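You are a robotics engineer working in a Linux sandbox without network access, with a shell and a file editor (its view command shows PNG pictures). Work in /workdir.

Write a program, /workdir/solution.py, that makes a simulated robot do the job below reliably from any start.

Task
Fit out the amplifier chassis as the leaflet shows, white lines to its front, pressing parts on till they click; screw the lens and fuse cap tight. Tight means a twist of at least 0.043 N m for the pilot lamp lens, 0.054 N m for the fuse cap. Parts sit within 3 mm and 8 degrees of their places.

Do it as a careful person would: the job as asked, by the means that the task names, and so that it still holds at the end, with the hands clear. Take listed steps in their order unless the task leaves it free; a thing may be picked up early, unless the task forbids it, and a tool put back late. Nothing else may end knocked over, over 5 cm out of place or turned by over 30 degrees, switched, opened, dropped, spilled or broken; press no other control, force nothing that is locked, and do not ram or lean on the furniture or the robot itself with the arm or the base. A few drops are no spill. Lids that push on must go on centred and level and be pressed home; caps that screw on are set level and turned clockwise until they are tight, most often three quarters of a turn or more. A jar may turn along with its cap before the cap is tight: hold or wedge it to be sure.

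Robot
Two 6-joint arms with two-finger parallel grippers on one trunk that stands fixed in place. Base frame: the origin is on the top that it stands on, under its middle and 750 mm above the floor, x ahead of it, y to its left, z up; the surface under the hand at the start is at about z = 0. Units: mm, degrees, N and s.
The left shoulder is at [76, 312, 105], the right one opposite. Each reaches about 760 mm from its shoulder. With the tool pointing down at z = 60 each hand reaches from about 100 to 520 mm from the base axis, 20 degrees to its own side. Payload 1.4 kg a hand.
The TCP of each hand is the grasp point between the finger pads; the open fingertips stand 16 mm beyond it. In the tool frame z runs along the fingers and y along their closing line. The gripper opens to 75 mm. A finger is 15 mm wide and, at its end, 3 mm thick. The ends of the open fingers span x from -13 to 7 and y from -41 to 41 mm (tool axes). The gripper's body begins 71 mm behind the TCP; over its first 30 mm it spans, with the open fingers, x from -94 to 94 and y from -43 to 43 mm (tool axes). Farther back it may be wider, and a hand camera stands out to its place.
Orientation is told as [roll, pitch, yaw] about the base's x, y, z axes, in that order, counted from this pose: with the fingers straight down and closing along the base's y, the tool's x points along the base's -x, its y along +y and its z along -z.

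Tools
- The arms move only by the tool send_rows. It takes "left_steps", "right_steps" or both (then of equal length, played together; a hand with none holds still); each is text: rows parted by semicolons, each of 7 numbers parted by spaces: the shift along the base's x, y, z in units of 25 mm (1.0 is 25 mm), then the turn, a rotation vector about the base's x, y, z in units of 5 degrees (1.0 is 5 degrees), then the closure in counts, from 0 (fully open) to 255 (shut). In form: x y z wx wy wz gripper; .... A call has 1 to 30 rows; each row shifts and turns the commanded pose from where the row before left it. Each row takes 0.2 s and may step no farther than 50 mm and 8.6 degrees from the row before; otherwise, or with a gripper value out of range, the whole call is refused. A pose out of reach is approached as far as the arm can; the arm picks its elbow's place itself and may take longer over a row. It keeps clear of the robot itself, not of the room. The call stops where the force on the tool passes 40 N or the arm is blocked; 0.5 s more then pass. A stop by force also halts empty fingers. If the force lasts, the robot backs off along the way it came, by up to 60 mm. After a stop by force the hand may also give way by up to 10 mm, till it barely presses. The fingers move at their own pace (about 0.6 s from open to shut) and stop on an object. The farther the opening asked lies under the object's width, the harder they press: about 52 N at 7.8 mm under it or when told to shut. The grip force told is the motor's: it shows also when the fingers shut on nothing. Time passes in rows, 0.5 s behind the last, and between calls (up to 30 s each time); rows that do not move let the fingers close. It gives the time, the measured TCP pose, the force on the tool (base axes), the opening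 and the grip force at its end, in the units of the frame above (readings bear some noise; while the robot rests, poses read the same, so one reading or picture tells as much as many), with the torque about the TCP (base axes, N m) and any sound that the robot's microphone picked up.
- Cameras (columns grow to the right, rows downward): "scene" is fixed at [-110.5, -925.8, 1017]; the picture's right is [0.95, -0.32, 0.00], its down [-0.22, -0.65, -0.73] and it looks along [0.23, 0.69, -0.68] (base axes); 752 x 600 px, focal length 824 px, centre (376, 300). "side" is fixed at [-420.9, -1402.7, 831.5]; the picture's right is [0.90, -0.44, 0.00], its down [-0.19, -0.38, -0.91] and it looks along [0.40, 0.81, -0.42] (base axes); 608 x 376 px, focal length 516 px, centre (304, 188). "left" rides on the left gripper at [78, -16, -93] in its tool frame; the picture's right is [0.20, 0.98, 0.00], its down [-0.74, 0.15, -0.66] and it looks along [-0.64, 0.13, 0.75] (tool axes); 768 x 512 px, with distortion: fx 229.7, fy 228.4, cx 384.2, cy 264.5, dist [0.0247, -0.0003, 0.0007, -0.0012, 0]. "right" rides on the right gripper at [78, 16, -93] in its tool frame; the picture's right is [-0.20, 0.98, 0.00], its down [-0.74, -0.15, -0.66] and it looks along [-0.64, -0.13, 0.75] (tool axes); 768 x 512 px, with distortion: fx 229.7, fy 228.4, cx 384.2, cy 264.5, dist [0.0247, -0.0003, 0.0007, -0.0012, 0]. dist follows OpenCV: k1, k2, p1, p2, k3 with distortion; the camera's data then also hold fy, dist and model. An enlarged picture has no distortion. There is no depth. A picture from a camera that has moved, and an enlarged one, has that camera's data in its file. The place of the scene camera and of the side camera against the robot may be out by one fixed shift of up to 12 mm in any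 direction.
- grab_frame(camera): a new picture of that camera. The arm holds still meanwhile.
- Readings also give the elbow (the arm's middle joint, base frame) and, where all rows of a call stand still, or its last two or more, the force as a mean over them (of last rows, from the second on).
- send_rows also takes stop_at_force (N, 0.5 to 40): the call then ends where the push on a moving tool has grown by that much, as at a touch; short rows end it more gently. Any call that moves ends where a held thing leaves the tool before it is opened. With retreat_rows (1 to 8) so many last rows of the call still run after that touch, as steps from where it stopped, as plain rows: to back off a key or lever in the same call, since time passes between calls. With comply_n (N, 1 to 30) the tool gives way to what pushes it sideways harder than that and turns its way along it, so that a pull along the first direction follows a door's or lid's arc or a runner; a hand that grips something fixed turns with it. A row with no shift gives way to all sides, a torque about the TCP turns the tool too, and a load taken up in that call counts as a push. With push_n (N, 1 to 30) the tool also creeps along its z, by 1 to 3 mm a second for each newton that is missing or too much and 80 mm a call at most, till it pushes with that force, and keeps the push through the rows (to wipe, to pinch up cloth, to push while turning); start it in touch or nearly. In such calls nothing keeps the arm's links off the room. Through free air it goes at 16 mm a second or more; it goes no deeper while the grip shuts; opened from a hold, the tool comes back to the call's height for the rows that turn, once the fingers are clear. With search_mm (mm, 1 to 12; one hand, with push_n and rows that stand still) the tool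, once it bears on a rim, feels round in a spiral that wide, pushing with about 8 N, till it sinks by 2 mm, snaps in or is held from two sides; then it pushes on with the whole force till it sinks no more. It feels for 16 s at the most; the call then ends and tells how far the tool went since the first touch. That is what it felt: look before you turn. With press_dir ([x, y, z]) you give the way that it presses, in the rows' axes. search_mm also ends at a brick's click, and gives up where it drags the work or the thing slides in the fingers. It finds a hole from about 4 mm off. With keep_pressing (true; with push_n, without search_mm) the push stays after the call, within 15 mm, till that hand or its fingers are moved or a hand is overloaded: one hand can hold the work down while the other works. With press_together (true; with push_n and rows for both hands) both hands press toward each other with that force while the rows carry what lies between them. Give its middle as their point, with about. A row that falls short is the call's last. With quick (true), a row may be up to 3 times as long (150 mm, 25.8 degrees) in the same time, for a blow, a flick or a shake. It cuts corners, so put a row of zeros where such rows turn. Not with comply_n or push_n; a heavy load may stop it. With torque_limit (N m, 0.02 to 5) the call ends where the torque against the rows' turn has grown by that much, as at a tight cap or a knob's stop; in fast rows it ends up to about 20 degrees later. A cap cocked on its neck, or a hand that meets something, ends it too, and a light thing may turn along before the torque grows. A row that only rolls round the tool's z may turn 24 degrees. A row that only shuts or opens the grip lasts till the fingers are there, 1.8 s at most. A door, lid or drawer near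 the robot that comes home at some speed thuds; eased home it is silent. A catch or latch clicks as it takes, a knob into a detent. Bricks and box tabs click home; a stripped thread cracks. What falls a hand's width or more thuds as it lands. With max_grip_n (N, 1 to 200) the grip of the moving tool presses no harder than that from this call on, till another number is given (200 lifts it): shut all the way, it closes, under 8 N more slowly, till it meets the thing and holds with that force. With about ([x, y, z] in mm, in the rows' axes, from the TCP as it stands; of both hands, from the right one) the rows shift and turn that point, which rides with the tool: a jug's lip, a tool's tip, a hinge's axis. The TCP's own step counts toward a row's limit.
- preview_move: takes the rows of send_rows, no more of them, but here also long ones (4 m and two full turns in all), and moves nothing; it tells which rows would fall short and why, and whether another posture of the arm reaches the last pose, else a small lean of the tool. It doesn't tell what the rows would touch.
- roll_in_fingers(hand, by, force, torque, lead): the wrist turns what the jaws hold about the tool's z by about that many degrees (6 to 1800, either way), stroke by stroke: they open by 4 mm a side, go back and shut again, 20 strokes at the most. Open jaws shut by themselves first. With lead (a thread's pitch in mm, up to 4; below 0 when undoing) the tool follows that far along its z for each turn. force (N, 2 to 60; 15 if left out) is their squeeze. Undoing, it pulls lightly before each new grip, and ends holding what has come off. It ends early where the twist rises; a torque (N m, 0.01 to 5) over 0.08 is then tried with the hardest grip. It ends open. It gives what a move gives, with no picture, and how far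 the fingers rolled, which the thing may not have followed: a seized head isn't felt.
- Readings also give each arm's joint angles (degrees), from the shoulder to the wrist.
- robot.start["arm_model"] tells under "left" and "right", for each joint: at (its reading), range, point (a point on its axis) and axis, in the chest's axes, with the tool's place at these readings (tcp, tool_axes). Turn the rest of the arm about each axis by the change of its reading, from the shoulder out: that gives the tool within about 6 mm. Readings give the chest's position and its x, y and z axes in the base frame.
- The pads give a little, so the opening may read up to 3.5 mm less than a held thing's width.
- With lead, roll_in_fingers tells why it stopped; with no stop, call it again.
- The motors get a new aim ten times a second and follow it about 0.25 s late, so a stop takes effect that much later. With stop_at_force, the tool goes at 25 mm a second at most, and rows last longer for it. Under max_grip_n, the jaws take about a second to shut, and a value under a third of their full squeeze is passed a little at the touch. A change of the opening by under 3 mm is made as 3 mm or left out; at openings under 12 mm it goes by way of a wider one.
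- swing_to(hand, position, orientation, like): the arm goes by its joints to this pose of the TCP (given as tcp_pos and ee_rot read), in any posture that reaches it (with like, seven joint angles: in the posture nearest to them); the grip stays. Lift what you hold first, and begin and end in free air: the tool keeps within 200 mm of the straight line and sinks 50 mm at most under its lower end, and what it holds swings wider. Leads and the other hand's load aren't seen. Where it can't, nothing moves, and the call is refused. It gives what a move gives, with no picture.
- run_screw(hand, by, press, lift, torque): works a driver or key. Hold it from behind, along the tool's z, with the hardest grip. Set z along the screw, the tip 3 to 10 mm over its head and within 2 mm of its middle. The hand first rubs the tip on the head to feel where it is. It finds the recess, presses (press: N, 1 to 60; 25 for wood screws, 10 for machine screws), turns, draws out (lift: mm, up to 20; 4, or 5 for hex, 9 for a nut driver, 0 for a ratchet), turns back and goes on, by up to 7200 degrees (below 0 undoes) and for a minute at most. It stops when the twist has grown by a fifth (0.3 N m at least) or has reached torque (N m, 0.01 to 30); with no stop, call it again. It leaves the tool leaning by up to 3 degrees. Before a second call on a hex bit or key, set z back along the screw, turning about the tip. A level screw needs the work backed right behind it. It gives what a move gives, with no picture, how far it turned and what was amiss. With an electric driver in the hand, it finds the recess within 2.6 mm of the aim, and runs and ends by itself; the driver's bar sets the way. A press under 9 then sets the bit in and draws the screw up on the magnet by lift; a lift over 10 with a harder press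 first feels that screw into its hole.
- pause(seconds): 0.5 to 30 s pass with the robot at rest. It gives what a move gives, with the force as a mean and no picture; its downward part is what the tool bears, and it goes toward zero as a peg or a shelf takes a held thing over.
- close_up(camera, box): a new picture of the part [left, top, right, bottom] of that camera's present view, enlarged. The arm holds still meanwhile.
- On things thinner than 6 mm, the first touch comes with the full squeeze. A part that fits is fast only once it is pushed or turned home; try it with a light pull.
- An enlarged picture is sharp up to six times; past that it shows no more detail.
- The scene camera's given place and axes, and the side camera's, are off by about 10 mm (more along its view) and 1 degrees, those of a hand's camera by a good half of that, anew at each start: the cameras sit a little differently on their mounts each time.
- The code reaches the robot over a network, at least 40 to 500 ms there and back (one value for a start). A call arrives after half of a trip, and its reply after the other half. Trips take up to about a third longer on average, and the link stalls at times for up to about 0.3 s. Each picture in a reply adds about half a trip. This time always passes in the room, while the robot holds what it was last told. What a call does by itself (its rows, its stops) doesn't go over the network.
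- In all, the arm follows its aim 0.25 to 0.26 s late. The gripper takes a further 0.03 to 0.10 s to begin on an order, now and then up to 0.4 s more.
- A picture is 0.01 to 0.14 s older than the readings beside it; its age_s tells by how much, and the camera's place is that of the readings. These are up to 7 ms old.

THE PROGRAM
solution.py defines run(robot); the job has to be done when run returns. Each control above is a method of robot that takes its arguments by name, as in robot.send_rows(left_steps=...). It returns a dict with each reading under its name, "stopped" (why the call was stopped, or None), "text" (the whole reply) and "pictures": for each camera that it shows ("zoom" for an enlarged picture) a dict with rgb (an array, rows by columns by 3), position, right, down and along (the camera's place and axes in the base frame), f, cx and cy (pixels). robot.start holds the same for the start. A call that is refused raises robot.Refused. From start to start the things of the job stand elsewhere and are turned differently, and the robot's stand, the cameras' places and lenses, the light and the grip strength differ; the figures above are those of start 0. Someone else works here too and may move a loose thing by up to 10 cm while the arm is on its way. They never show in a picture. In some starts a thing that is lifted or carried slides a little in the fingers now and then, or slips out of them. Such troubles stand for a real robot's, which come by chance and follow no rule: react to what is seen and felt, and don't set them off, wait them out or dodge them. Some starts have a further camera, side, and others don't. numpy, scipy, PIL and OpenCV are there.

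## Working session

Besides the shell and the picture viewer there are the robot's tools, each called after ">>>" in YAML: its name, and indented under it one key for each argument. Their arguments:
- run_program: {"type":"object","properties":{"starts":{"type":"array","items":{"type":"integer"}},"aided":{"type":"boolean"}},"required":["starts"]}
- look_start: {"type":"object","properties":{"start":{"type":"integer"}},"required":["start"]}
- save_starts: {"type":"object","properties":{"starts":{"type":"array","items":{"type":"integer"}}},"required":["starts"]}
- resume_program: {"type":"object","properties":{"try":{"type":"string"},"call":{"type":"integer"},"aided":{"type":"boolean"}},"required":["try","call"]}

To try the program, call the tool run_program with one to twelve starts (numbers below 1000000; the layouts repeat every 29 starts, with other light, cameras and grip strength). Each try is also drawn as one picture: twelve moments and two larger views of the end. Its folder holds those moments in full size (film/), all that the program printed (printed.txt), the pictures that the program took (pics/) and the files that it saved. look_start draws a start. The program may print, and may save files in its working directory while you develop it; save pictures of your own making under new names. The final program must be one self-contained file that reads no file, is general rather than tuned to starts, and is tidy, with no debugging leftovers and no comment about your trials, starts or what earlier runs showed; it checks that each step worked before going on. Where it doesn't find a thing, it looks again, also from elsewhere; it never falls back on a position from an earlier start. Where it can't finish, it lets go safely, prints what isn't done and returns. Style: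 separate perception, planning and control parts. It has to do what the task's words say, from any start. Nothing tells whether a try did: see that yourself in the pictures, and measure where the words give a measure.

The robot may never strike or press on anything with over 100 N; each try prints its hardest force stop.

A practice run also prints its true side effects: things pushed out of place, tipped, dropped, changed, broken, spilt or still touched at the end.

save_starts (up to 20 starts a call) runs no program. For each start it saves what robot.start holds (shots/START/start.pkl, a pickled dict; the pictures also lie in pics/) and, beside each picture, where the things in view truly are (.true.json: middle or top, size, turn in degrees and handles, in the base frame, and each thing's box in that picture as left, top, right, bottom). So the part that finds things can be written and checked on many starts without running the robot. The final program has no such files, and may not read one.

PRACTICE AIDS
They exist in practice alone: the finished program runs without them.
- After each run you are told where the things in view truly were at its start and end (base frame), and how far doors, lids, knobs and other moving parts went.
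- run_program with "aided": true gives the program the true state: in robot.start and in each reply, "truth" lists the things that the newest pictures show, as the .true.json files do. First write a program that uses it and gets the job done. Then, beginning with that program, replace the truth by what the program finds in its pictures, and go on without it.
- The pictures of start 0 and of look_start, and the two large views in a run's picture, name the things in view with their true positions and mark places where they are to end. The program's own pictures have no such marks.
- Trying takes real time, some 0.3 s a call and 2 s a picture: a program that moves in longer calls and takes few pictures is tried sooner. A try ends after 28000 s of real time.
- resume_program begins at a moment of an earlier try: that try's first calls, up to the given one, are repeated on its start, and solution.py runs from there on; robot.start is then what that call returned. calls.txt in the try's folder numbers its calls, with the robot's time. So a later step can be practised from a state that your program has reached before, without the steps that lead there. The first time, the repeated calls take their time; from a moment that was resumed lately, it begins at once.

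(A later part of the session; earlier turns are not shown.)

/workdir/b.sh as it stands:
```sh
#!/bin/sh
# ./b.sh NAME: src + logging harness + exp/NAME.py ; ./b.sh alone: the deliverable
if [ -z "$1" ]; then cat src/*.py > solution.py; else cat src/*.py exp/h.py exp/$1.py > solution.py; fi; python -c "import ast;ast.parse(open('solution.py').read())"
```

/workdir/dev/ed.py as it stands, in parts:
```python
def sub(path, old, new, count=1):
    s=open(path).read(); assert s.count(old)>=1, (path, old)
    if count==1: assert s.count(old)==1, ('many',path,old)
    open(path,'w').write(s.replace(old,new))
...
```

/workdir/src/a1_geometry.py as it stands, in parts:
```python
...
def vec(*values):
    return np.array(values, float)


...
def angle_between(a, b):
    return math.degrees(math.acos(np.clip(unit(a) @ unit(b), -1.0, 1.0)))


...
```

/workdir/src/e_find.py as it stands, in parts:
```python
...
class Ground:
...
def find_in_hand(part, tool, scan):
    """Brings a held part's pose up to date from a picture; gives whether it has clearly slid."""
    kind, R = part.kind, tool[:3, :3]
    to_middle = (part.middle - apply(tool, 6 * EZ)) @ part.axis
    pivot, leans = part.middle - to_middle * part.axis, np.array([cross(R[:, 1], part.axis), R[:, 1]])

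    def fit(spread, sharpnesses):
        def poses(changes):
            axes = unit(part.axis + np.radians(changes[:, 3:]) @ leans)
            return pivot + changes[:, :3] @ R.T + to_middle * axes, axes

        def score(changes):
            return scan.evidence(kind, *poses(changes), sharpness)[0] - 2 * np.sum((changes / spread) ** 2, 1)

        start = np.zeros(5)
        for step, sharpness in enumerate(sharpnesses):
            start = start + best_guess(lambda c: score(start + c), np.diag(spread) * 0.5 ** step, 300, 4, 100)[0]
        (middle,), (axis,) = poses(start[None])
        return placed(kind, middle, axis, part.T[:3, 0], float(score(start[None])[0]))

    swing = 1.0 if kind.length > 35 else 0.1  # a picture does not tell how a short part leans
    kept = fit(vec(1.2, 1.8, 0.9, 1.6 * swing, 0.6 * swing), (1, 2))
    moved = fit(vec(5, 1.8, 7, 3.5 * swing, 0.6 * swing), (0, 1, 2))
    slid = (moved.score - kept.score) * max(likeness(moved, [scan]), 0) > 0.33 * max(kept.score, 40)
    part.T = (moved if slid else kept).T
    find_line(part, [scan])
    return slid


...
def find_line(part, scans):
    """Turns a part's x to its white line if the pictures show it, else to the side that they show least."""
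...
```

```bash
cd /workdir && cat src/a2_bench.py src/a3_parts.py exp/h.py exp/x3.py
```

```text
# ======================================================================================
# The workplace. All places are in the bench frame: its origin is on the table under the
# middle of the chassis, x points to the chassis's back, y to its left and z up. Where the
# bench stands against the robot is found anew at each start.
# ======================================================================================

MAT_TOP, CHASSIS_TOP = 9.0, 59.0
MAT = (-125.0, 92.0, -456.0, 456.0)
CHASSIS = (-85.0, 85.0, -200.0, 200.0)
STRIP = (-83.4, -37.6, -197.0, 197.0)
BIG_RACK, BIG_RACK_TOP = (52.0, 92.0, 228.0, 449.0), 24.6
SMALL_RACK, SMALL_RACK_TOP = (-4.8, 27.2, 232.0, 372.0), 21.2
BIG_HOLES = [vec(72.1, 251.0 + 58.0 * i, BIG_RACK_TOP) for i in range(4)]
SMALL_HOLES = [vec(11.2, 252.0 + 50.0 * i, SMALL_RACK_TOP) for i in range(3)]
FUSE_STAND = vec(-42.0, 247.0, 21.0)
OCTAL_SOCKETS = [vec(51, 140, 73), vec(51, 78, 73), vec(51, 16, 73), vec(-5, -4, 73)]
NOVAL_SOCKETS = [vec(-3, 165, 67.2), vec(-3, 113, 67.2), vec(-3, 61, 67.2)]
SHAFTS = [vec(-59, 165 - 48 * i, 72) for i in range(5)]
PILOT_STUD = vec(-59, -95, 68)
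FUSE_HOLDER = vec(-59, -160, 79)
LEAFLET_GUESS = vec(150, 20, 0)
LEAFLET_PICTURES = [[(-57.5, 22), (-57.5, 80), (-194.5, 80), (-194.5, 22)], [(87.5, 46), (71, 80), (-38, 57), (-22, 19)],
                    [(196.5, 40), (183.5, 67), (105.5, 50), (116.5, 22)]]


class Solid:
    """A box or, if round, a cylinder along its z; T is the pose of its middle."""

    def __init__(self, T, half, round=False, material="other"):
        self.T, self.half, self.round, self.material = T, vec(*half), round, material


def block(outline, top, bottom=-50.0, material="other"):
    x0, x1, y0, y1 = outline
    middle = ((x0 + x1) / 2, (y0 + y1) / 2, (top + bottom) / 2)
    return Solid(pose(p=middle), ((x1 - x0) / 2, (y1 - y0) / 2, (top - bottom) / 2), False, material)


def rod(a, b, radius):
    return Solid(pose(frame_on_axis(b - a), (a + b) / 2), (radius, radius, norm(b - a) / 2), True)


def post(top, radius):
    return rod(top * (1, 1, 0), top, radius)


def floors():
    """The table, and the board with the mat on it."""
    return [block((-900, 900, -1200, 1200), 0.0, material="table"), block(MAT, MAT_TOP, material="mat"),
            block(np.add(MAT, (-3, 3, -3, 3)), MAT_TOP - 1.5, material="wood")]


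def fixtures():
    solids = [block(CHASSIS, CHASSIS_TOP, material="steel"), block(STRIP, CHASSIS_TOP + 0.3, material="strip"),
              block(BIG_RACK, BIG_RACK_TOP, material="wood"), block(SMALL_RACK, SMALL_RACK_TOP, material="wood"),
              block(FUSE_STAND[[0, 0, 1, 1]] + (-12, 12, -12, 12), FUSE_STAND[2], material="wood"),
              block((14, 72, -100, -40), 110.0), block((5, 80, -192, -110), 128.0),
              post(PILOT_STUD, 6.0), post(FUSE_HOLDER, 6.7)]
    solids += [post(p, 16.3) for p in OCTAL_SOCKETS] + [post(p, 10.6) for p in NOVAL_SOCKETS]
    return solids + [post(p, 3.2) for p in SHAFTS]


def fixture_balls():
    """Balls (x, y, z, radius) that cover the round fixtures, which could be taken for parts."""
    posts = [solid for solid in fixtures() if solid.round]
    return np.array([(*s.T[:2, 3], z, s.half[0] + 1) for s in posts for z in np.linspace(CHASSIS_TOP + 3, 2 * s.half[2], 3)])


def leaflet_pose(x, y, turn):
    """The leaflet leans back behind the chassis; its origin is the middle of its lower edge."""
    return pose(rot(EZ * turn) @ rot(EY * 20), (x, y, 0))


def leaflet_solid(T=None):
    """The room that the leaflet takes up at a pose or, as long as that is not known, anywhere that it may stand."""
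    if T is None:
        return Solid(leaflet_pose(105, 20, 0) @ pose(p=(70, 0, 150)), (70, 240, 170))
    return Solid(T @ pose(p=(30, 0, 150)), (37, 217, 167))


def furniture():
    return [block((188, 330, 374, 491), 90.0), block((141, 190, 395, 475), 39.5, 35.5),  # label printer, its tray
            block((205, 330, 268, 348), 120.0),  # stapler
            block((56, 122, 529, 720), 28.0), block((118, 330, 529, 720), 52.0), block((66, 106, 540, 720), 33.0),  # scale
            block((-74, 40, 544, 700), 80.0),  # carton
            block((100, 215, -402, -227), 42.0), block((215, 330, -402, -227), 70.0),  # calculator
            block((126.5, 330, -700, -455.5), 42.5),  # desk tray
            block((330, 500, -900, 900), 900.0)]  # wall


class Room:
    """A set of solids that tells distances and lines of sight."""

    def __init__(self, solids):
        self.solids = list(solids)
        self.into = np.array([inv(s.T) for s in self.solids])
        self.R = self.into[:, :3, :3].transpose(2, 1, 0).reshape(3, -1)
        self.p = self.into[:, :3, 3].T
        self.half = np.array([s.half for s in self.solids]).T
        self.round = np.array([s.round for s in self.solids])

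    def _local(self, points):
        return (points @ self.R).reshape(len(points), *self.p.shape) + self.p

    @staticmethod
    def _distance(local, half, round):
        """Signed distances of points, given in their solids' own axes along the second dimension."""
        c = np.abs(local)
        x = np.where(round, np.hypot(c[:, 0], c[:, 1]), c[:, 0]) - half[0]
        y = np.where(round, x, c[:, 1] - half[1])
        z = c[:, 2] - half[2]
        outside = np.maximum(x, 0) ** 2 + np.maximum(y, 0) ** 2 * ~round + np.maximum(z, 0) ** 2
        return np.sqrt(outside) + np.minimum(np.maximum(np.maximum(x, y), z), 0)

    def distances(self, points):
        """The signed distance of each point (rows) from each solid (columns)."""
        return self._distance(self._local(points), self.half, self.round)

    def least_distance(self, poses, groups, enough):
        """For each pose of a body made of groups of balls, its distance from the room, if less than enough."""
        middles = groups[..., :3].mean(1)
        sizes = (np.linalg.norm(groups[..., :3] - middles[:, None], axis=-1) + groups[..., 3]).max(1)
        least = np.full(len(poses), float(enough))
        for first in range(0, len(poses), 200):
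            T = poses[first:first + 200]
            rough = self.distances((middles @ T[:, :3, :3].transpose(0, 2, 1) + T[:, None, :3, 3]).reshape(-1, 3))
            n, group, solid = np.nonzero(rough.reshape(len(T), len(groups), -1) < sizes[:, None] + enough)
            into = self.into[solid] @ T[n]
            local = into[:, :3, :3] @ groups[group, :, :3].transpose(0, 2, 1) + into[:, :3, 3:]
            fine = self._distance(local, self.half[:, solid, None], self.round[solid, None]) - groups[group, :, 3]
            np.minimum.at(least, first + n, fine.min(1))
        return least

    def _entries(self, starts, ways, shrink):
        """Where along each way (rows) it enters each solid (columns), taken as a box; infinite if it does not."""
        a = self._local(starts).astype(np.float32)
        d = (ways @ self.R).reshape(len(ways), 3, -1).astype(np.float32) + 1e-9
        half = np.maximum(self.half - shrink, 0.1).astype(np.float32)
        half[:2] *= np.where(self.round, 0.9, 1.0)
        t0, t1 = (-half - a) / d, (half - a) / d
        enter, leave = np.minimum(t0, t1).max(1), np.maximum(t0, t1).min(1)
        return np.where((enter < leave) & (leave > 0), enter, np.inf)

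    def hides(self, eye, points):
        """Whether a solid stands between the eye and each point."""
        return self._entries(points, eye - points, 1.0).min(1) < 1

    def cast(self, start, ways):
        """Which solid each ray from a point meets first, and how far along its way."""
        entries = np.concatenate([self._entries(start[None], ways[i:i + 2000], 0.0) for i in range(0, len(ways), 2000)])
        return entries.argmin(1), entries.min(1)


# ======================================================================================
# The parts. Each is round about its own z, which starts at its foot; its x points to its
# white line, if it has one.
# ======================================================================================


class Kind:
    """outline: (height, radius, material) corners from the middle of the foot round to the middle of the top.

    glass: the clear bulb's ends and radius.
    line: the white line's two ends as (height, radius), how far from its middle it is white and where
    it no longer is, and its contrast.
    droop: the slope of its axis as it lies."""

    def __init__(self, name, count, outline, glass=None, line=None, droop=0.0):
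        self.name, self.count, self.outline, self.glass, self.line, self.droop = name, count, outline, glass, line, droop
        self.length = outline[-1][0]
        self.radius = max([r for _, r, _ in outline] + [glass[2] if glass else 0.0])
        self.pins = max([(0.0, 0.0)] + [(h, r) for h, r, material in outline if material == "pins"])

    def girth(self, heights):
        """The radius that fingers would meet at these heights."""
        steps = [h + 1e-3 * i for i, (h, _, _) in enumerate(self.outline)]
        radii = np.interp(heights, steps, [r for _, r, _ in self.outline], 0, 0)
        if self.glass:
            radii = np.where((heights > self.glass[0]) & (heights < self.glass[1]), self.glass[2], radii)
        return radii


def octal_tube(name, count, base, top):
    outline = [(0, 9.5, "pins"), (12, 9.5, "pins"), (12, 16, base), (32.5, 16, base), (32.5, 8.5, base),
               (36, 8.5, "anode"), (36, 13.1, "mica"), (37, 13.1, "mica"), (37, 8.5, "mica"), (top - 13.4, 8.5, "anode"),
               (top - 8, 8.5, "glass"), (top - 8, 14.2, "mirror"), (top - 4, 12, "mirror"), (top, 0, "mirror")]
    return Kind(name, count, outline, (32.5, top - 8, 14.2), ((15, 16.2), (28, 16.2), 0.85, 3.0, 1.0), 1.8 / (top - 40.5))


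def knob(name, count, colour):
    outline = [(0, 3.3, "hole"), (0, 11.35, colour), (2.5, 11.35, colour), (2.5, 9.25, colour), (16.5, 9.25, colour),
               (18.1, 8.25, colour), (18.1, 0, colour)]
    return Kind(name, count, outline, line=((18.5, 1), (18.5, 7.6), 0.6, 1.56, 0.7), droop=0.15)


POWER = octal_tube("power tube", 2, "black", 76.7)
RECTIFIER = octal_tube("rectifier", 1, "red", 86.2)
CAPACITOR = Kind("capacitor", 1, [(0, 9.5, "pins"), (12, 9.5, "pins"), (12, 16, "black"), (65.4, 16, "blue"),
                                  (65.4, 14.4, "blue"), (67.4, 14.4, "metal"), (67.4, 0, "metal")],
                 line=((18, 16.1), (60.5, 16.1), 0.85, 3.0, 1.3))
PREAMP = Kind("preamp tube", 3, [(0, 6, "pins"), (7.5, 6, "pins"), (11.3, 6.2, "glass"), (11.3, 9.1, "mica"), (12.3, 9.1, "mica"),
                                 (12.3, 6.2, "mica"), (42.7, 6.2, "anode"), (48.2, 6.2, "glass"), (48.2, 10.1, "mirror"),
                                 (52.1, 8.7, "mirror"), (54.1, 3, "mirror"), (56.6, 0, "mirror")], (7.5, 48.2, 10.1))
SHIELD = Kind("shield", 3, [(0, 13.1, "black"), (61.5, 13.1, "steel"), (63, 12.9, "metal"),
                            (63, 4.5, "metal"), (63, 0, "hole")])
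FUSE = Kind("fuse", 1, [(0, 3.1, "mirror"), (7, 3.1, "mirror"), (25, 3, "cream"), (32, 3.1, "mirror"), (32, 0, "mirror")])
LENS = Kind("pilot lamp lens", 1, [(0, 9.6, "mirror"), (8, 9.6, "mirror"), (8, 7.6, "metal"), (12.2, 6.4, "amber"),
                                   (15, 4, "amber"), (15, 0, "amber")])
CAP = Kind("fuse cap", 1, [(0, 7, "hole"), (0, 10.3, "black"), (23, 10.3, "black"), (25, 9.3, "black"), (25, 0, "black")])
BLACK_KNOB = knob("black knob", 3, "black")
RED_KNOB = knob("red knob", 2, "red")
KINDS = [POWER, RECTIFIER, CAPACITOR, PREAMP, SHIELD, FUSE, LENS, CAP, BLACK_KNOB, RED_KNOB]


class Part:
    """A part at a pose. line_seen: its x truly points to its white line, rather than to where that is likely."""

    def __init__(self, kind, T, score=0.0):
        self.kind, self.T, self.score = kind, T, score
        self.line_seen, self.line_hidden, self.fitted = False, False, False
        self.history = []  # the poses that it has been taken from
        self.failures = []  # each arm's name and pose that have failed to get it
        self.nudges = []  # from where and which way it has been nudged
        self.likeness, self.doubts = 1.0, 0  # how well it has shown at best, and how often it has not been there
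        self.vouched = False  # it has just been found in the same place from two sides

    @property
    def axis(self):
        return self.T[:3, 2]

    @property
    def tilt(self):
        return angle_between(self.axis, EZ)

    def at(self, height):
        return self.T[:3, 3] + height * self.axis

    @property
    def middle(self):
        return self.at(self.kind.length / 2)

    @property
    def blocked_ways(self):
        return [way for start, way in self.nudges if norm(start - self.middle) < 4]

    def bands(self):
        pins, radius = self.kind.pins
        return [(0.0, pins, radius)] * (pins > 0) + [(pins, self.kind.length, self.kind.radius)]

    def solids(self):
        return [rod(self.at(low), self.at(high), radius) for low, high, radius in self.bands()]

    def balls(self):
        """Balls (x, y, z, radius) that roughly fill the part."""
        balls = []
        for low, high, radius in self.bands():
            r = min(radius, (high - low) / 2)
            rim = [(radius - r) * self.T[:3, :3] @ level(a) for a in range(0, 360, 60 if r < radius else 360)]
            for z in np.linspace(low + 0.7 * r, high - 0.7 * r, math.ceil((high - low) / (1.2 * r))):
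                balls += [(*(self.at(z) + out), r) for out in rim]
        return np.array(balls)


def placed(kind, middle, axis, front=EX, score=0.0):
    return Part(kind, pose(frame_on_axis(axis, front), middle - unit(axis) * kind.length / 2), score)


# ======================================================================================
# The job, in the leaflet's order
# ======================================================================================


class Seat:
    """Where a part goes. The heights are those of the part's foot: clear of everything, on each rim
    that it has to slip past, and home. It is then pressed, screwed (by this lead a turn) or just left."""

    def __init__(self, name, kind, place, clear, rims, home, pressed=False, lead=0.0):
        self.name, self.kind, self.place = name, kind, place * (1, 1, 0)
        self.clear, self.rims, self.home, self.pressed, self.lead = clear, rims, home, pressed, lead

    def pose(self, height):
        """The part's pose at a height, with its white line to the front."""
        return pose(rot(180 * EZ), self.place + height * EZ)


def seats_in_order():
    octal = zip(("first power socket", "second power socket", "rectifier socket", "capacitor socket"),
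                (POWER, POWER, RECTIFIER, CAPACITOR), OCTAL_SOCKETS)
    knobs = (RED_KNOB, BLACK_KNOB, BLACK_KNOB, BLACK_KNOB, RED_KNOB)
    return ([Seat(name, kind, place, 73, [73], 61, pressed=True) for name, kind, place in octal]
            + [Seat(f"preamp socket {i + 1}", PREAMP, p, 67.2, [67.2], 60, pressed=True) for i, p in enumerate(NOVAL_SOCKETS)]
            + [Seat(f"preamp tube {i + 1}", SHIELD, p, 116, [112, 67.2], 59.5, pressed=True) for i, p in enumerate(NOVAL_SOCKETS)]
            + [Seat("fuse holder", FUSE, FUSE_HOLDER, 79, [79], 59),
               Seat("pilot lamp", LENS, PILOT_STUD, 68, [68], 59.5, lead=1.0),
               Seat("fuse holder", CAP, FUSE_HOLDER, 91, [79], 70.5, lead=1.5)]
            + [Seat(f"shaft {i + 1}", kind, p, 72, [72], 61, pressed=True) for i, (kind, p) in enumerate(zip(knobs, SHAFTS))])

# ---------------------------------------------------------------- development harness
import resource, pickle, time, builtins, traceback, os
np.set_printoptions(precision=1,suppress=True,linewidth=190)
_out=open('log.txt','w'); _pk=open('views.pkl','wb')
START=int(os.getcwd().split('start')[-1]) if 'start' in os.getcwd() else 0
CYS={0:100,1:200,2:100,3:200,4:200,5:200,6:200,7:50,8:100,9:200,10:100,11:150,12:200,13:200,14:150,15:50,16:100,17:100,18:150,19:200,20:200,21:200,22:200,23:150,24:100,25:100,26:100,27:50,28:150}
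NAMES={POWER:'power',RECTIFIER:'rect',CAPACITOR:'filter',PREAMP:'preamp',SHIELD:'tube sh',FUSE:'mains',LENS:'pilot',CAP:'fuse cap',BLACK_KNOB:'ampl',RED_KNOB:'ampl'}
class H: t=0; calls=0; truth=[]; n=0; job=None; loud=False; t0=time.time()
def log(*a): builtins.print(f'{H.calls:4d} {H.t:5.0f}',*[re.sub(' +',' ',str(x)).replace('[ ','[') if isinstance(x,np.ndarray) else x for x in a],file=_out,flush=True)
def print(*a):
    log('PRINT',*a)
    if a[0].startswith(('LEFT','Stopped')): builtins.print(*a)
def usage(): r=resource.getrusage(0); return f'cpu {r.ru_utime+r.ru_stime:.0f} mem {r.ru_maxrss//1024} real {time.time()-H.t0:.0f}'
class Spy:
    def __init__(s,robot): s.robot=robot; s.start=robot.start; s.Refused=robot.Refused
    def __getattr__(s,n):
        f=getattr(s.robot,n)
        def g(**k):
            H.calls+=1
            try: r=f(**k)
            except s.Refused as e: log('   REFUSED',str(e)[:300]); raise
            H.t=r.get('t',H.t)
            if r.get('truth'): H.truth=r['truth']
            if n not in('grab_frame','close_up'):
                x=' | '.join(l for l in r['text'].split('\n') if not l.startswith(('left_','right_','chest','t:','truth')) and l.strip() and "joints allow" not in l and not l.startswith("head pan") and not l.startswith('stops so far'))
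                if x: log('   >',x[:260])
            return r
        return g
def true_of(part):
    ts=[(vec(*t['centre'])-(259.0,CYS[START%29],0),t) for t in H.truth if t['name'].startswith(NAMES[part.kind]) and 'centre' in t]
    if not ts: return None
    p,t=min(ts,key=lambda x:norm(x[0]-part.middle)); return p,t['yaw']-90,t['tilt']
def tell(part):
    s=f"{part.kind.name[:9]} {re.sub(' +',' ',str(part.middle))} t{part.tilt:.1f}"+(f" l{heading(part.T[:3,0]):.0f}{'' if part.line_seen else '?'}" if part.kind.line else ''); t=true_of(part)
    if t and norm(t[0]-part.middle)<25: s+=f" | err {re.sub(' +',' ',str(part.middle-t[0]))} t{t[2]}"+(f" dl{wrap(heading(part.T[:3,0])-t[1]):.0f}" if part.kind.line and t[2]<30 else '')
    return s
def keep(view,tag,**more):
    d={k:v for k,v in view.__dict__.items() if k!='rgb'}; H.n+=1
    d.update(more,tag=tag,n=H.n,call=H.calls,shot=dict(view.shot.__dict__),truth=H.truth,jpg=cv2.imencode('.jpg',view.rgb[...,::-1],[cv2.IMWRITE_JPEG_QUALITY,95])[1],
             parts=[(p.kind.name,p.T.copy(),p.line_seen,p.fitted) for p in H.job.cell.parts])
    pickle.dump(d,_pk); _pk.flush(); return f'#{H.n}'
class _P(pickle.Pickler):
    def persistent_id(s,o):
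        if isinstance(o,Spy): return 'robot'
        if isinstance(o,Kind): return 'kind:'+o.name
        if isinstance(o,Ground): return 'ground'
        if isinstance(o,type) and globals().get(o.__name__) is o and o.__module__==Spy.__module__: return o.__name__
class _U(pickle.Unpickler):
    def persistent_load(s,n):
        if n.startswith('kind:'): return next(k for k in KINDS if k.name==n[5:])
        return s.spy if n=='robot' else Ground() if n=='ground' else globals()[n]
def checkpoint(): _P(open(f'ck_{H.calls}.pkl','wb')).dump((H.calls,H.job))
def restore(robot,path):
    u=_U(open(path,'rb')); u.spy=Spy(robot); H.calls,H.job=u.load(); H.job.cell.__dict__.setdefault('mirages',[])
    for p in H.job.cell.parts: p.__dict__.setdefault('doubts',0); p.__dict__.setdefault('nudges',[])
    return H.job
def hook(owner,name):
    def deco(f):
        old=owner[name] if isinstance(owner,dict) else getattr(owner,name)
        def new(*a,**k): return f(old,*a,**k)
        owner.__setitem__(name,new) if isinstance(owner,dict) else setattr(owner,name,new)
    return deco
def st(arm):
    r=arm.reply; T=arm.tool; A=arm.aimed
    s=f"F{vec(*r[arm.name+'_force'])} Mz{r[arm.name+'_moment'][2]:.2f} gap{arm.gap:.1f} g{r[arm.name+'_gripper_force']:.0f} aim{A[:3,3]-T[:3,3]}"
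    return re.sub(' +',' ',(f"foot{arm.part.T[:3,3]} t{arm.part.tilt:.1f} " if arm.part else f"tcp{T[:3,3]} ")+s).replace('[ ','[')
G=globals()
@hook(Cell,'scan_of')
def _(old,cell,arm,whole,view,target,without=None):
    s=old(cell,arm,whole,view,target,without); s.tag=keep(view,'scan',arm=arm.name,target=target,placed=whole.placed,without=next((i for i,p in enumerate(cell.parts) if p is without),None))
    s.tag+=('' if whole.placed else ' unplaced')+f' cam{norm(whole.eye-arm.model.camera(whole.shot)[:3,3]):.1f}'; return s
@hook(Cell,'overview')
def _(old,cell,arm):
    T=arm.tool; v=old(cell,arm); d=arm.tool[:3,3]-T[:3,3]
    if norm(d)>1.5 and not cell.unseen[arm.name]: log('   model moved',d)
    return v
@hook(G,'find_again')
def _(old,part,scan,ground,others):
    m=part.middle; r=old(part,scan,ground,others); log('  again',scan.tag,r,f'moved {norm(part.middle-m):.1f} like {likeness(part,[scan]):.2f}',tell(part)); pickle.dump(dict(tag='result',n=H.n,kind=part.kind.name,T=part.T),_pk); return r
@hook(G,'find_in_hand')
def _(old,part,tool,scan):
    m=part.middle; r=old(part,tool,scan); log('  inhand',scan.tag,'SLID' if r else '','by',part.middle-m,f'like {likeness(part,[scan]):.2f}',tell(part)); pickle.dump(dict(tag='result',n=H.n,kind=part.kind.name,T=part.T),_pk); return r
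@hook(G,'find_in_place')
def _(old,part,scans):
    r=old(part,scans); log('  inplace',scans[0].tag,r,f'like {likeness(part,scans):.2f}',tell(part)); pickle.dump(dict(tag='result',n=H.n,kind=part.kind.name,T=part.T),_pk); return r
@hook(Cell,'survey')
def _(old,cell,arm):
    n=len(cell.parts); old(cell,arm); log('SURVEY',arm.name,arm.model.x[:6],'leaflet',None if cell.leaflet is None else vec(*cell.leaflet[:2,3],heading(cell.leaflet[:3,0])),'missing',{k.name:c for k,c in cell.missing().items() if c and (k in LAID_OUT[arm.name] or k is FUSE)},usage())
    for p in cell.parts[n:]: log('    ',tell(p),f'sc{p.score:.0f}')
@hook(Cell,'search')
def _(old,cell,kind,near,*a,**k):
    log(' SEARCH',kind.name,near); before=list(cell.parts); r=old(cell,kind,near,*a,**k); log(' searched',r,[tell(p) for p in cell.parts if p not in before]); return r
@hook(Job,'fill')
def _(old,job,seat):
    checkpoint(); log('SEAT',seat.name,seat.kind.name,usage()); old(job,seat)
@hook(Job,'take')
def _(old,job,m,tool): old(job,m,tool); log('  taken',st(m.arm))
@hook(Job,'nudge')
def _(old,job,m,tool):
    H.loud=True
    try: old(job,m,tool)
    finally: H.loud=False
@hook(Job,'approach')
def _(old,job,m):
    tool=m.part.T@m.grip; log(' TAKE',m.arm.name,'SEAT' if m.seated else 'park' if m.stroke is None else 'ROLL',f"c{m.cost:.1f}",m.part.middle,f"t{m.part.tilt:.0f} lean{angle_between(m.grip[:3,2],-EZ):.0f} h{m.grip[2,3]:.0f} gap{m.gap:.0f} tool{angle_between(tool[:3,2],-EZ):.0f}>{angle_between((m.place@m.grip)[:3,2],-EZ):.0f} to",m.place[:3,3],f't{angle_between(m.place[:3,2],EZ):.0f}')
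    r=old(job,m)
    if r is None: log('  replan')
    return r
@hook(Arm,'grip')
def _(old,arm,part,force):
    T=arm.tool; old(arm,part,force); log('  grip moved',arm.tool[:3,3]-T[:3,3],st(arm))
@hook(Arm,'release')
def _(old,arm,gap,gently=False):
    T=arm.tool; s=st(arm); old(arm,gap,gently); log('  release',s,'moved',arm.tool[:3,3]-T[:3,3])
@hook(Arm,'press')
def _(old,arm,q,force): r=old(arm,q,force); log('  press',force,st(arm),'CLICK' if arm.clicked else ''); return r
@hook(Arm,'close_in')
def _(old,arm,T,*a):
    n=H.calls; r=old(arm,T,*a); d=(inv(T)@arm.tool)[:3,3]
    if not r or norm(d)>1.5: log('    close_in',r,H.calls-n,d,st(arm))
    return r
@hook(Cell,'get_clear')
def _(old,cell,arm):
    T=arm.tool; old(cell,arm); log('   get_clear',arm.name,arm.tool[:3,3]-T[:3,3])
@hook(Arm,'twist')
def _(old,arm,poses,torque):
    T=arm.tool; r=old(arm,poses,torque); log('  twist',f'{len(poses)*6} got {-heading((arm.tool@inv(T))[:3,0])%360:.0f}',r,st(arm)); return r
@hook(Arm,'glide')
def _(old,arm,*poses,**k):
    old(arm,*poses,**k)
    if H.loud: log('    glide',len(poses),st(arm))
@hook(Arm,'settle')
def _(old,arm,T,*a):
    d=pose_gap(arm.tool,T); n=H.calls; loud,H.loud=H.loud,False; old(arm,T,*a); H.loud=loud; e=pose_gap(arm.tool,T)
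    if max(e)>1.2 or H.loud: log(f'    settle {d[0]:.1f}/{d[1]:.1f} > {e[0]:.1f}/{e[1]:.1f} in {H.calls-n}')
@hook(Arm,'rub')
def _(old,arm,poses,force): old(arm,poses,force); log('    rub',force,st(arm))
for _n in('slip_past','touch_down','is_stuck','is_caught'):
    @hook(Job,_n)
    def _(old,job,*a,_n=_n):
        loud,H.loud=H.loud,True
        try: r=old(job,*a)
        finally: H.loud=loud
        log('  '+_n,r); return r
@hook(Job,'sweep')
def _(old,*a): r=old(*a); log('  sweep',r); return r
@hook(Cell,'travel')
def _(old,cell,arm,goal,gap=None):
    t=H.t; old(cell,arm,goal,gap); d=pose_gap(arm.tool,arm.model.tool(goal))
    if d[0]>5 or H.t-t>14: log(f'   travel off {d[0]:.1f}/{d[1]:.1f} {H.t-t:.0f}s',arm.q,goal)
SUBSETS=None
def run(robot):
    cv2.setNumThreads(1); job=H.job=Job(Spy(robot))
    try:
        if SUBSETS: job.seats=[job.seats[i] for i in SUBSETS[START//29%len(SUBSETS)]]
        try: job.run()
        except (Setback,GiveUp) as reason: print(f"Stopped: {reason}.")
        job.finish(); print('LEFT',[s.name for s in job.seats],usage())
    except Exception: log(traceback.format_exc()); builtins.print('EXC')
SUBSETS=None
```

```bash
cd /workdir && mkdir -p bak/src_12 && cp src/*.py bak/src_12/ && cat dev/ed.py && python - <<'E'
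exec(open('dev/ed.py').read())
sub(E,'''    kept = fit(vec(1.2, 1.8, 0.9, 1.6 * swing, 0.6 * swing), (1, 2))
''','''    near = vec(1.2, 1.8, 0.9, 1.6 * swing, 0.6 * swing)
    kept = max(fit(near, (1, 2)), fit(near, (2, 2)), key=lambda option: option.score)
''')
sub(E,'''    part.T = (moved if slid else kept).T
    find_line(part, [scan])
    return slid
''','''    before, cannot_turn = part.T, part.line_seen and kind.pins[0] and not slid
    part.T = (moved if slid else kept).T
    find_line(part, [scan])
    if cannot_turn and 5 < angle_between(before[:3, 0], part.T[:3, 0]) < 20:  # a finger's edge was taken for the part's
        part.T = before
    return slid
''')
E
sed -n 225,262p src/e_find.py
```

```text
def sub(path, old, new, count=1):
    s=open(path).read(); assert s.count(old)>=1, (path, old)
    if count==1: assert s.count(old)==1, ('many',path,old)
    open(path,'w').write(s.replace(old,new))
def between(path, a, b, new):
    s=open(path).read(); i=s.index(a); j=s.index(b,i) if b else len(s)
    open(path,'w').write(s[:i]+new+s[j:])
A1,A2,A3,B,C,D,E,F,G,H,I,J=['/workdir/src/'+n+'.py' for n in 'a1_geometry a2_bench a3_parts b_view c_register d_scan e_find f_paths g_moves h_arm i_cell j_job'.split()]
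HH='/workdir/exp/h.py'
    enough = CONVINCING if norm(best.middle - part.middle) < 8 else CERTAIN
    merit = likeness(best, [scan])
    if merit < enough or any(overlap(best, other) > 7 for other in others):
        return False
    part.likeness = max(part.likeness, merit)
    best = settled(best, [scan], ground, 0.8, 2, (2,), 80)
    part.line_seen &= norm(best.middle - part.middle) < 4
    part.T = pose(frame_on_axis(best.axis, part.T[:3, 0]), best.T[:3, 3])
    find_line(part, [scan])
    return True


def find_in_hand(part, tool, scan):
    """Brings a held part's pose up to date from a picture; gives whether it has clearly slid."""
    kind, R = part.kind, tool[:3, :3]
    to_middle = (part.middle - apply(tool, 6 * EZ)) @ part.axis
    pivot, leans = part.middle - to_middle * part.axis, np.array([cross(R[:, 1], part.axis), R[:, 1]])

    def fit(spread, sharpnesses):
        def poses(changes):
            axes = unit(part.axis + np.radians(changes[:, 3:]) @ leans)
            return pivot + changes[:, :3] @ R.T + to_middle * axes, axes

        def score(changes):
            return scan.evidence(kind, *poses(changes), sharpness)[0] - 2 * np.sum((changes / spread) ** 2, 1)

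        start = np.zeros(5)
        for step, sharpness in enumerate(sharpnesses):
            start = start + best_guess(lambda c: score(start + c), np.diag(spread) * 0.5 ** step, 300, 4, 100)[0]
        (middle,), (axis,) = poses(start[None])
        return placed(kind, middle, axis, part.T[:3, 0], float(score(start[None])[0]))

    swing = 1.0 if kind.length > 35 else 0.1  # a picture does not tell how a short part leans
    near = vec(1.2, 1.8, 0.9, 1.6 * swing, 0.6 * swing)
    kept = max(fit(near, (1, 2)), fit(near, (2, 2)), key=lambda option: option.score)
    moved = fit(vec(5, 1.8, 7, 3.5 * swing, 0.6 * swing), (0, 1, 2))
    slid = (moved.score - kept.score) * max(likeness(moved, [scan]), 0) > 0.33 * max(kept.score, 40)
    before, cannot_turn = part.T, part.line_seen and kind.pins[0] and not slid
```

```bash
cd /workdir && cat dev/fake.py | head -80
```

```text
import sys
ARGS=sys.argv[1:]; sys.argv=['x']
exec(open('/workdir/dev/p1.py').read().split("if __name__")[0])
import traceback
class Fake:
    class Refused(Exception): pass
    def __init__(s,st):
        s.start=st; s.t=0; s.calls=0; s.pics=0
        s.cmd={n:pose_from_reading(st[n+'_tcp_pos'],st[n+'_ee_rot']) for n in('left','right')}; s.at=dict(s.cmd); s.gap={n:75.0 for n in s.cmd}; s.turn=0; s.worst=(99,''); s.snapped=set()
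    def reply(s,stopped=None,text=''):
        r={'stopped':stopped,'text':text}; s.calls+=1
        for n,T in s.at.items():
            r[n+'_tcp_pos']=T[:3,3]; r[n+'_ee_rot']=Rotation.from_matrix(T[:3,:3]@TOOL_DOWN.T).as_euler('xyz',degrees=True); r[n+'_finger_gap']=s.gap[n]; r[n+'_joint angles']=[0]*7
        return r
    def pause(s,seconds): s.t+=seconds; return s.reply()
    def send_rows(s,left_steps=None,right_steps=None,torque_limit=None,max_grip_n=None):
        n='left' if left_steps else 'right'; arm=next(a for a in s.job.cell.arms if a.name==n); text=''; s.t+=0.6
        rows=[vec(*r.split()) for r in (left_steps or right_steps).split(';')]; assert len(rows)<=30
        for r in rows:
            if not np.isfinite(r).all(): raise ValueError('nan row')
            if norm(r[:3])>2 or norm(r[3:6])*5>8.6: print('   REFUSED',r); raise s.Refused('row too long')
        for r in rows:
            s.t+=0.2; C=s.cmd[n]=pose(rot(r[3:6]*5)@s.cmd[n][:3,:3],s.cmd[n][:3,3]+25*r[:3]); q=arm.kinematics.inverse(C)
            if np.isnan(q).any(): print('   NAN pose',n,C[:3,3],arm.q); continue
            want=75*(1-r[6]/255)
            if want>s.gap[n] or r[6]<255: s.gap[n]=want
            elif not arm.part: s.gap[n]=s.move.gap if s.move else 0
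            pressing=False
            if arm.part:
                seat=s.job.seats[0]
                if getattr(s,'pressing',None) is not None:
                    pressing=True; text='heard: snap'; s.snapped.add(arm.part); continue
                P=Part(arm.part.kind,arm.model.tool(q,arm.play)@arm.held)
                if arm.part in s.snapped: continue
                g=P.T[2,3]-seat.home-0.8 if norm((P.T[:3,3]-seat.place)[:2])<9 else s.job.cell.ground.gap(P.kind,P.middle[None],P.axis[None])[0]+0.0
                if g<0 and (g>-16 or norm((P.T[:3,3]-seat.place)[:2])<9): C=shifted(C,-g*EZ)
                if torque_limit:
                    s.turn-=r[5]*5
                    if s.turn>1100: s.cmd[n]=s.at[n]; return s.reply('the torque grew')
            if arm.kinematics.margin(q)<-0.5: print('   LIMIT',n,q)
            s.at[n]=C
            if s.watch:
                cl=Clearance(arm.model,Room(s.job.cell.things(arm,arm.part or s.move and s.move.part)+s.job.cell.other(arm).solids()),s.gap[n]); q=arm.kinematics.inverse(C); c=cl.of_arm(q)
                if c<s.worst[0]:
                    (sh,el,wr,ro),T=arm.model.chain(q); P=np.concatenate([apply(T,cl.balls[:,:3]),np.linspace(el,wr,7),[(wr+ro)/2]]); d=cl.room.distances(P)-np.r_[cl.balls[:,3],[38]*8][:,None]; i,k=np.unravel_index(d.argmin(),d.shape)
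                    s.worst=(round(c,1),s.job.seats[0].name,[f.name for f in traceback.extract_stack()[-6:-2]],round(d.min(),1),cl.balls[i].round() if i<len(cl.balls) else i-len(cl.balls),cl.room.solids[k].T[:3,3].round(),cl.room.solids[k].half.round(),q.round())
        return s.reply(None,text)
def go(S):
    fa,parts=setup_truth(S); st=pickle.load(open(f'/workdir/shots/{S}/start.pkl','rb')); R=Fake(st); job=R.job=Job(R); R.watch=False; R.move=None
    rnd=np.random.default_rng(S); g=globals()
    def survey(cell,arm):
        arm.model.x=fa[cell.arms.index(arm)].model.x; cell.parts=parts; cell.unseen[arm.name]=[]; cell.rest(arm); R.watch=arm.name=='right'
    Cell.survey=survey
    def look(cell,arm,part): R.pics+=2
    Cell.look_at=look; Cell.look_in_hand=lambda c,a:look(c,a,None)
    Cell.search=lambda *a,**k: print('   search') or False
    def again(part,scan,ground,others):
        if part.kind.line and not part.line_seen and part.tilt<30 and rnd.random()<0.5:
            part.T=part.T@pose(rot(EZ*rnd.normal(0,30))); part.line_seen=True
        return True
    g['find_again']=again; g['find_in_place']=lambda *a:True; Job.is_caught=lambda j,a,t: CAUGHT(j,a,t) or True
    def take(j,move):
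        seat=j.seats[0]; R.move=move; R.turn=0; r=TAKE(j,move)
        if 'v' in ARGS: print('  ',seat.name,move.part.kind.name,move.arm.name,'seat' if move.seated else 'park',r is not None,f't{R.t:.0f}',move.part.middle.round(),'>',move.place[:3,3].round(),f'c{move.cost:.0f} lean{angle_between(move.grip[:3,2],-EZ):.0f} t{angle_between(move.place[:3,2],EZ):.0f}')
        if R.worst[0]<-0.5: print('   near',R.worst)
        R.worst=(99,''); return r
    Job.approach=take
    def press(a,q,f):
        R.pressing=True; r=PRESS(a,q,f); R.pressing=None; return r
    Arm.press=press
    def rel(a,gap,gently=False): R.snapped.clear(); REL(a,gap,gently)
    Arm.release=rel
    t0=time.time()
    while job.seats:
        try: job.run() if not R.watch else [ (job.fill(job.seats[0]),job.seats.pop(0))]
        except (Setback,GiveUp) as e: print('   STOP',e); job.finish(); job.seats.pop(0)
    job.finish()
    print('layout',S,f't {R.t:.0f} calls {R.calls} pics {R.pics} cpu {time.time()-t0:.0f}',flush=True)
CAUGHT=Job.is_caught; TAKE,PRESS,REL=Job.approach,Arm.press,Arm.release
for S in ARGS[0].split(','): go(int(S))
```

```bash
cd /workdir && python - <<'E'
exec(open('dev/ed.py').read())
sub(E,'''    if cannot_turn and 5 < angle_between(before[:3, 0], part.T[:3, 0]) < 20:  # a finger's edge was taken for the part's
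''','''    if cannot_turn and part.line_seen and 5 < angle_between(before[:3, 0], part.T[:3, 0]) < 20:  # misled by a finger's edge
''')
E
./b.sh x3 && timeout 500 python dev/fake.py 2 2>&1 | tail; ls runs | sed 's/_.*//' | uniq -c | tail -8; for r in 027 029 030 031; do echo -n "$r: "; ls -d runs/${r}_start* | sed 's/.*start//' | awk '{printf "%d ", $1%29}'; echo; done; df -h /workdir | tail -1
```

```text
layout 2 t 1118 calls 595 pics 222 cpu 86
      2 025
      1 026
     12 027
     11 028
     12 029
     12 030
     12 031
      5 032
027: 2 3 4 7 8 10 11 12 14 18 19 20 
029: 0 1 5 6 9 13 15 16 17 22 23 26 
030: 2 3 4 7 8 10 11 12 14 18 22 23 
031: 0 6 13 18 19 20 21 23 24 25 27 28 
/dev/vda        252G  9.3G   72G  12% /
```

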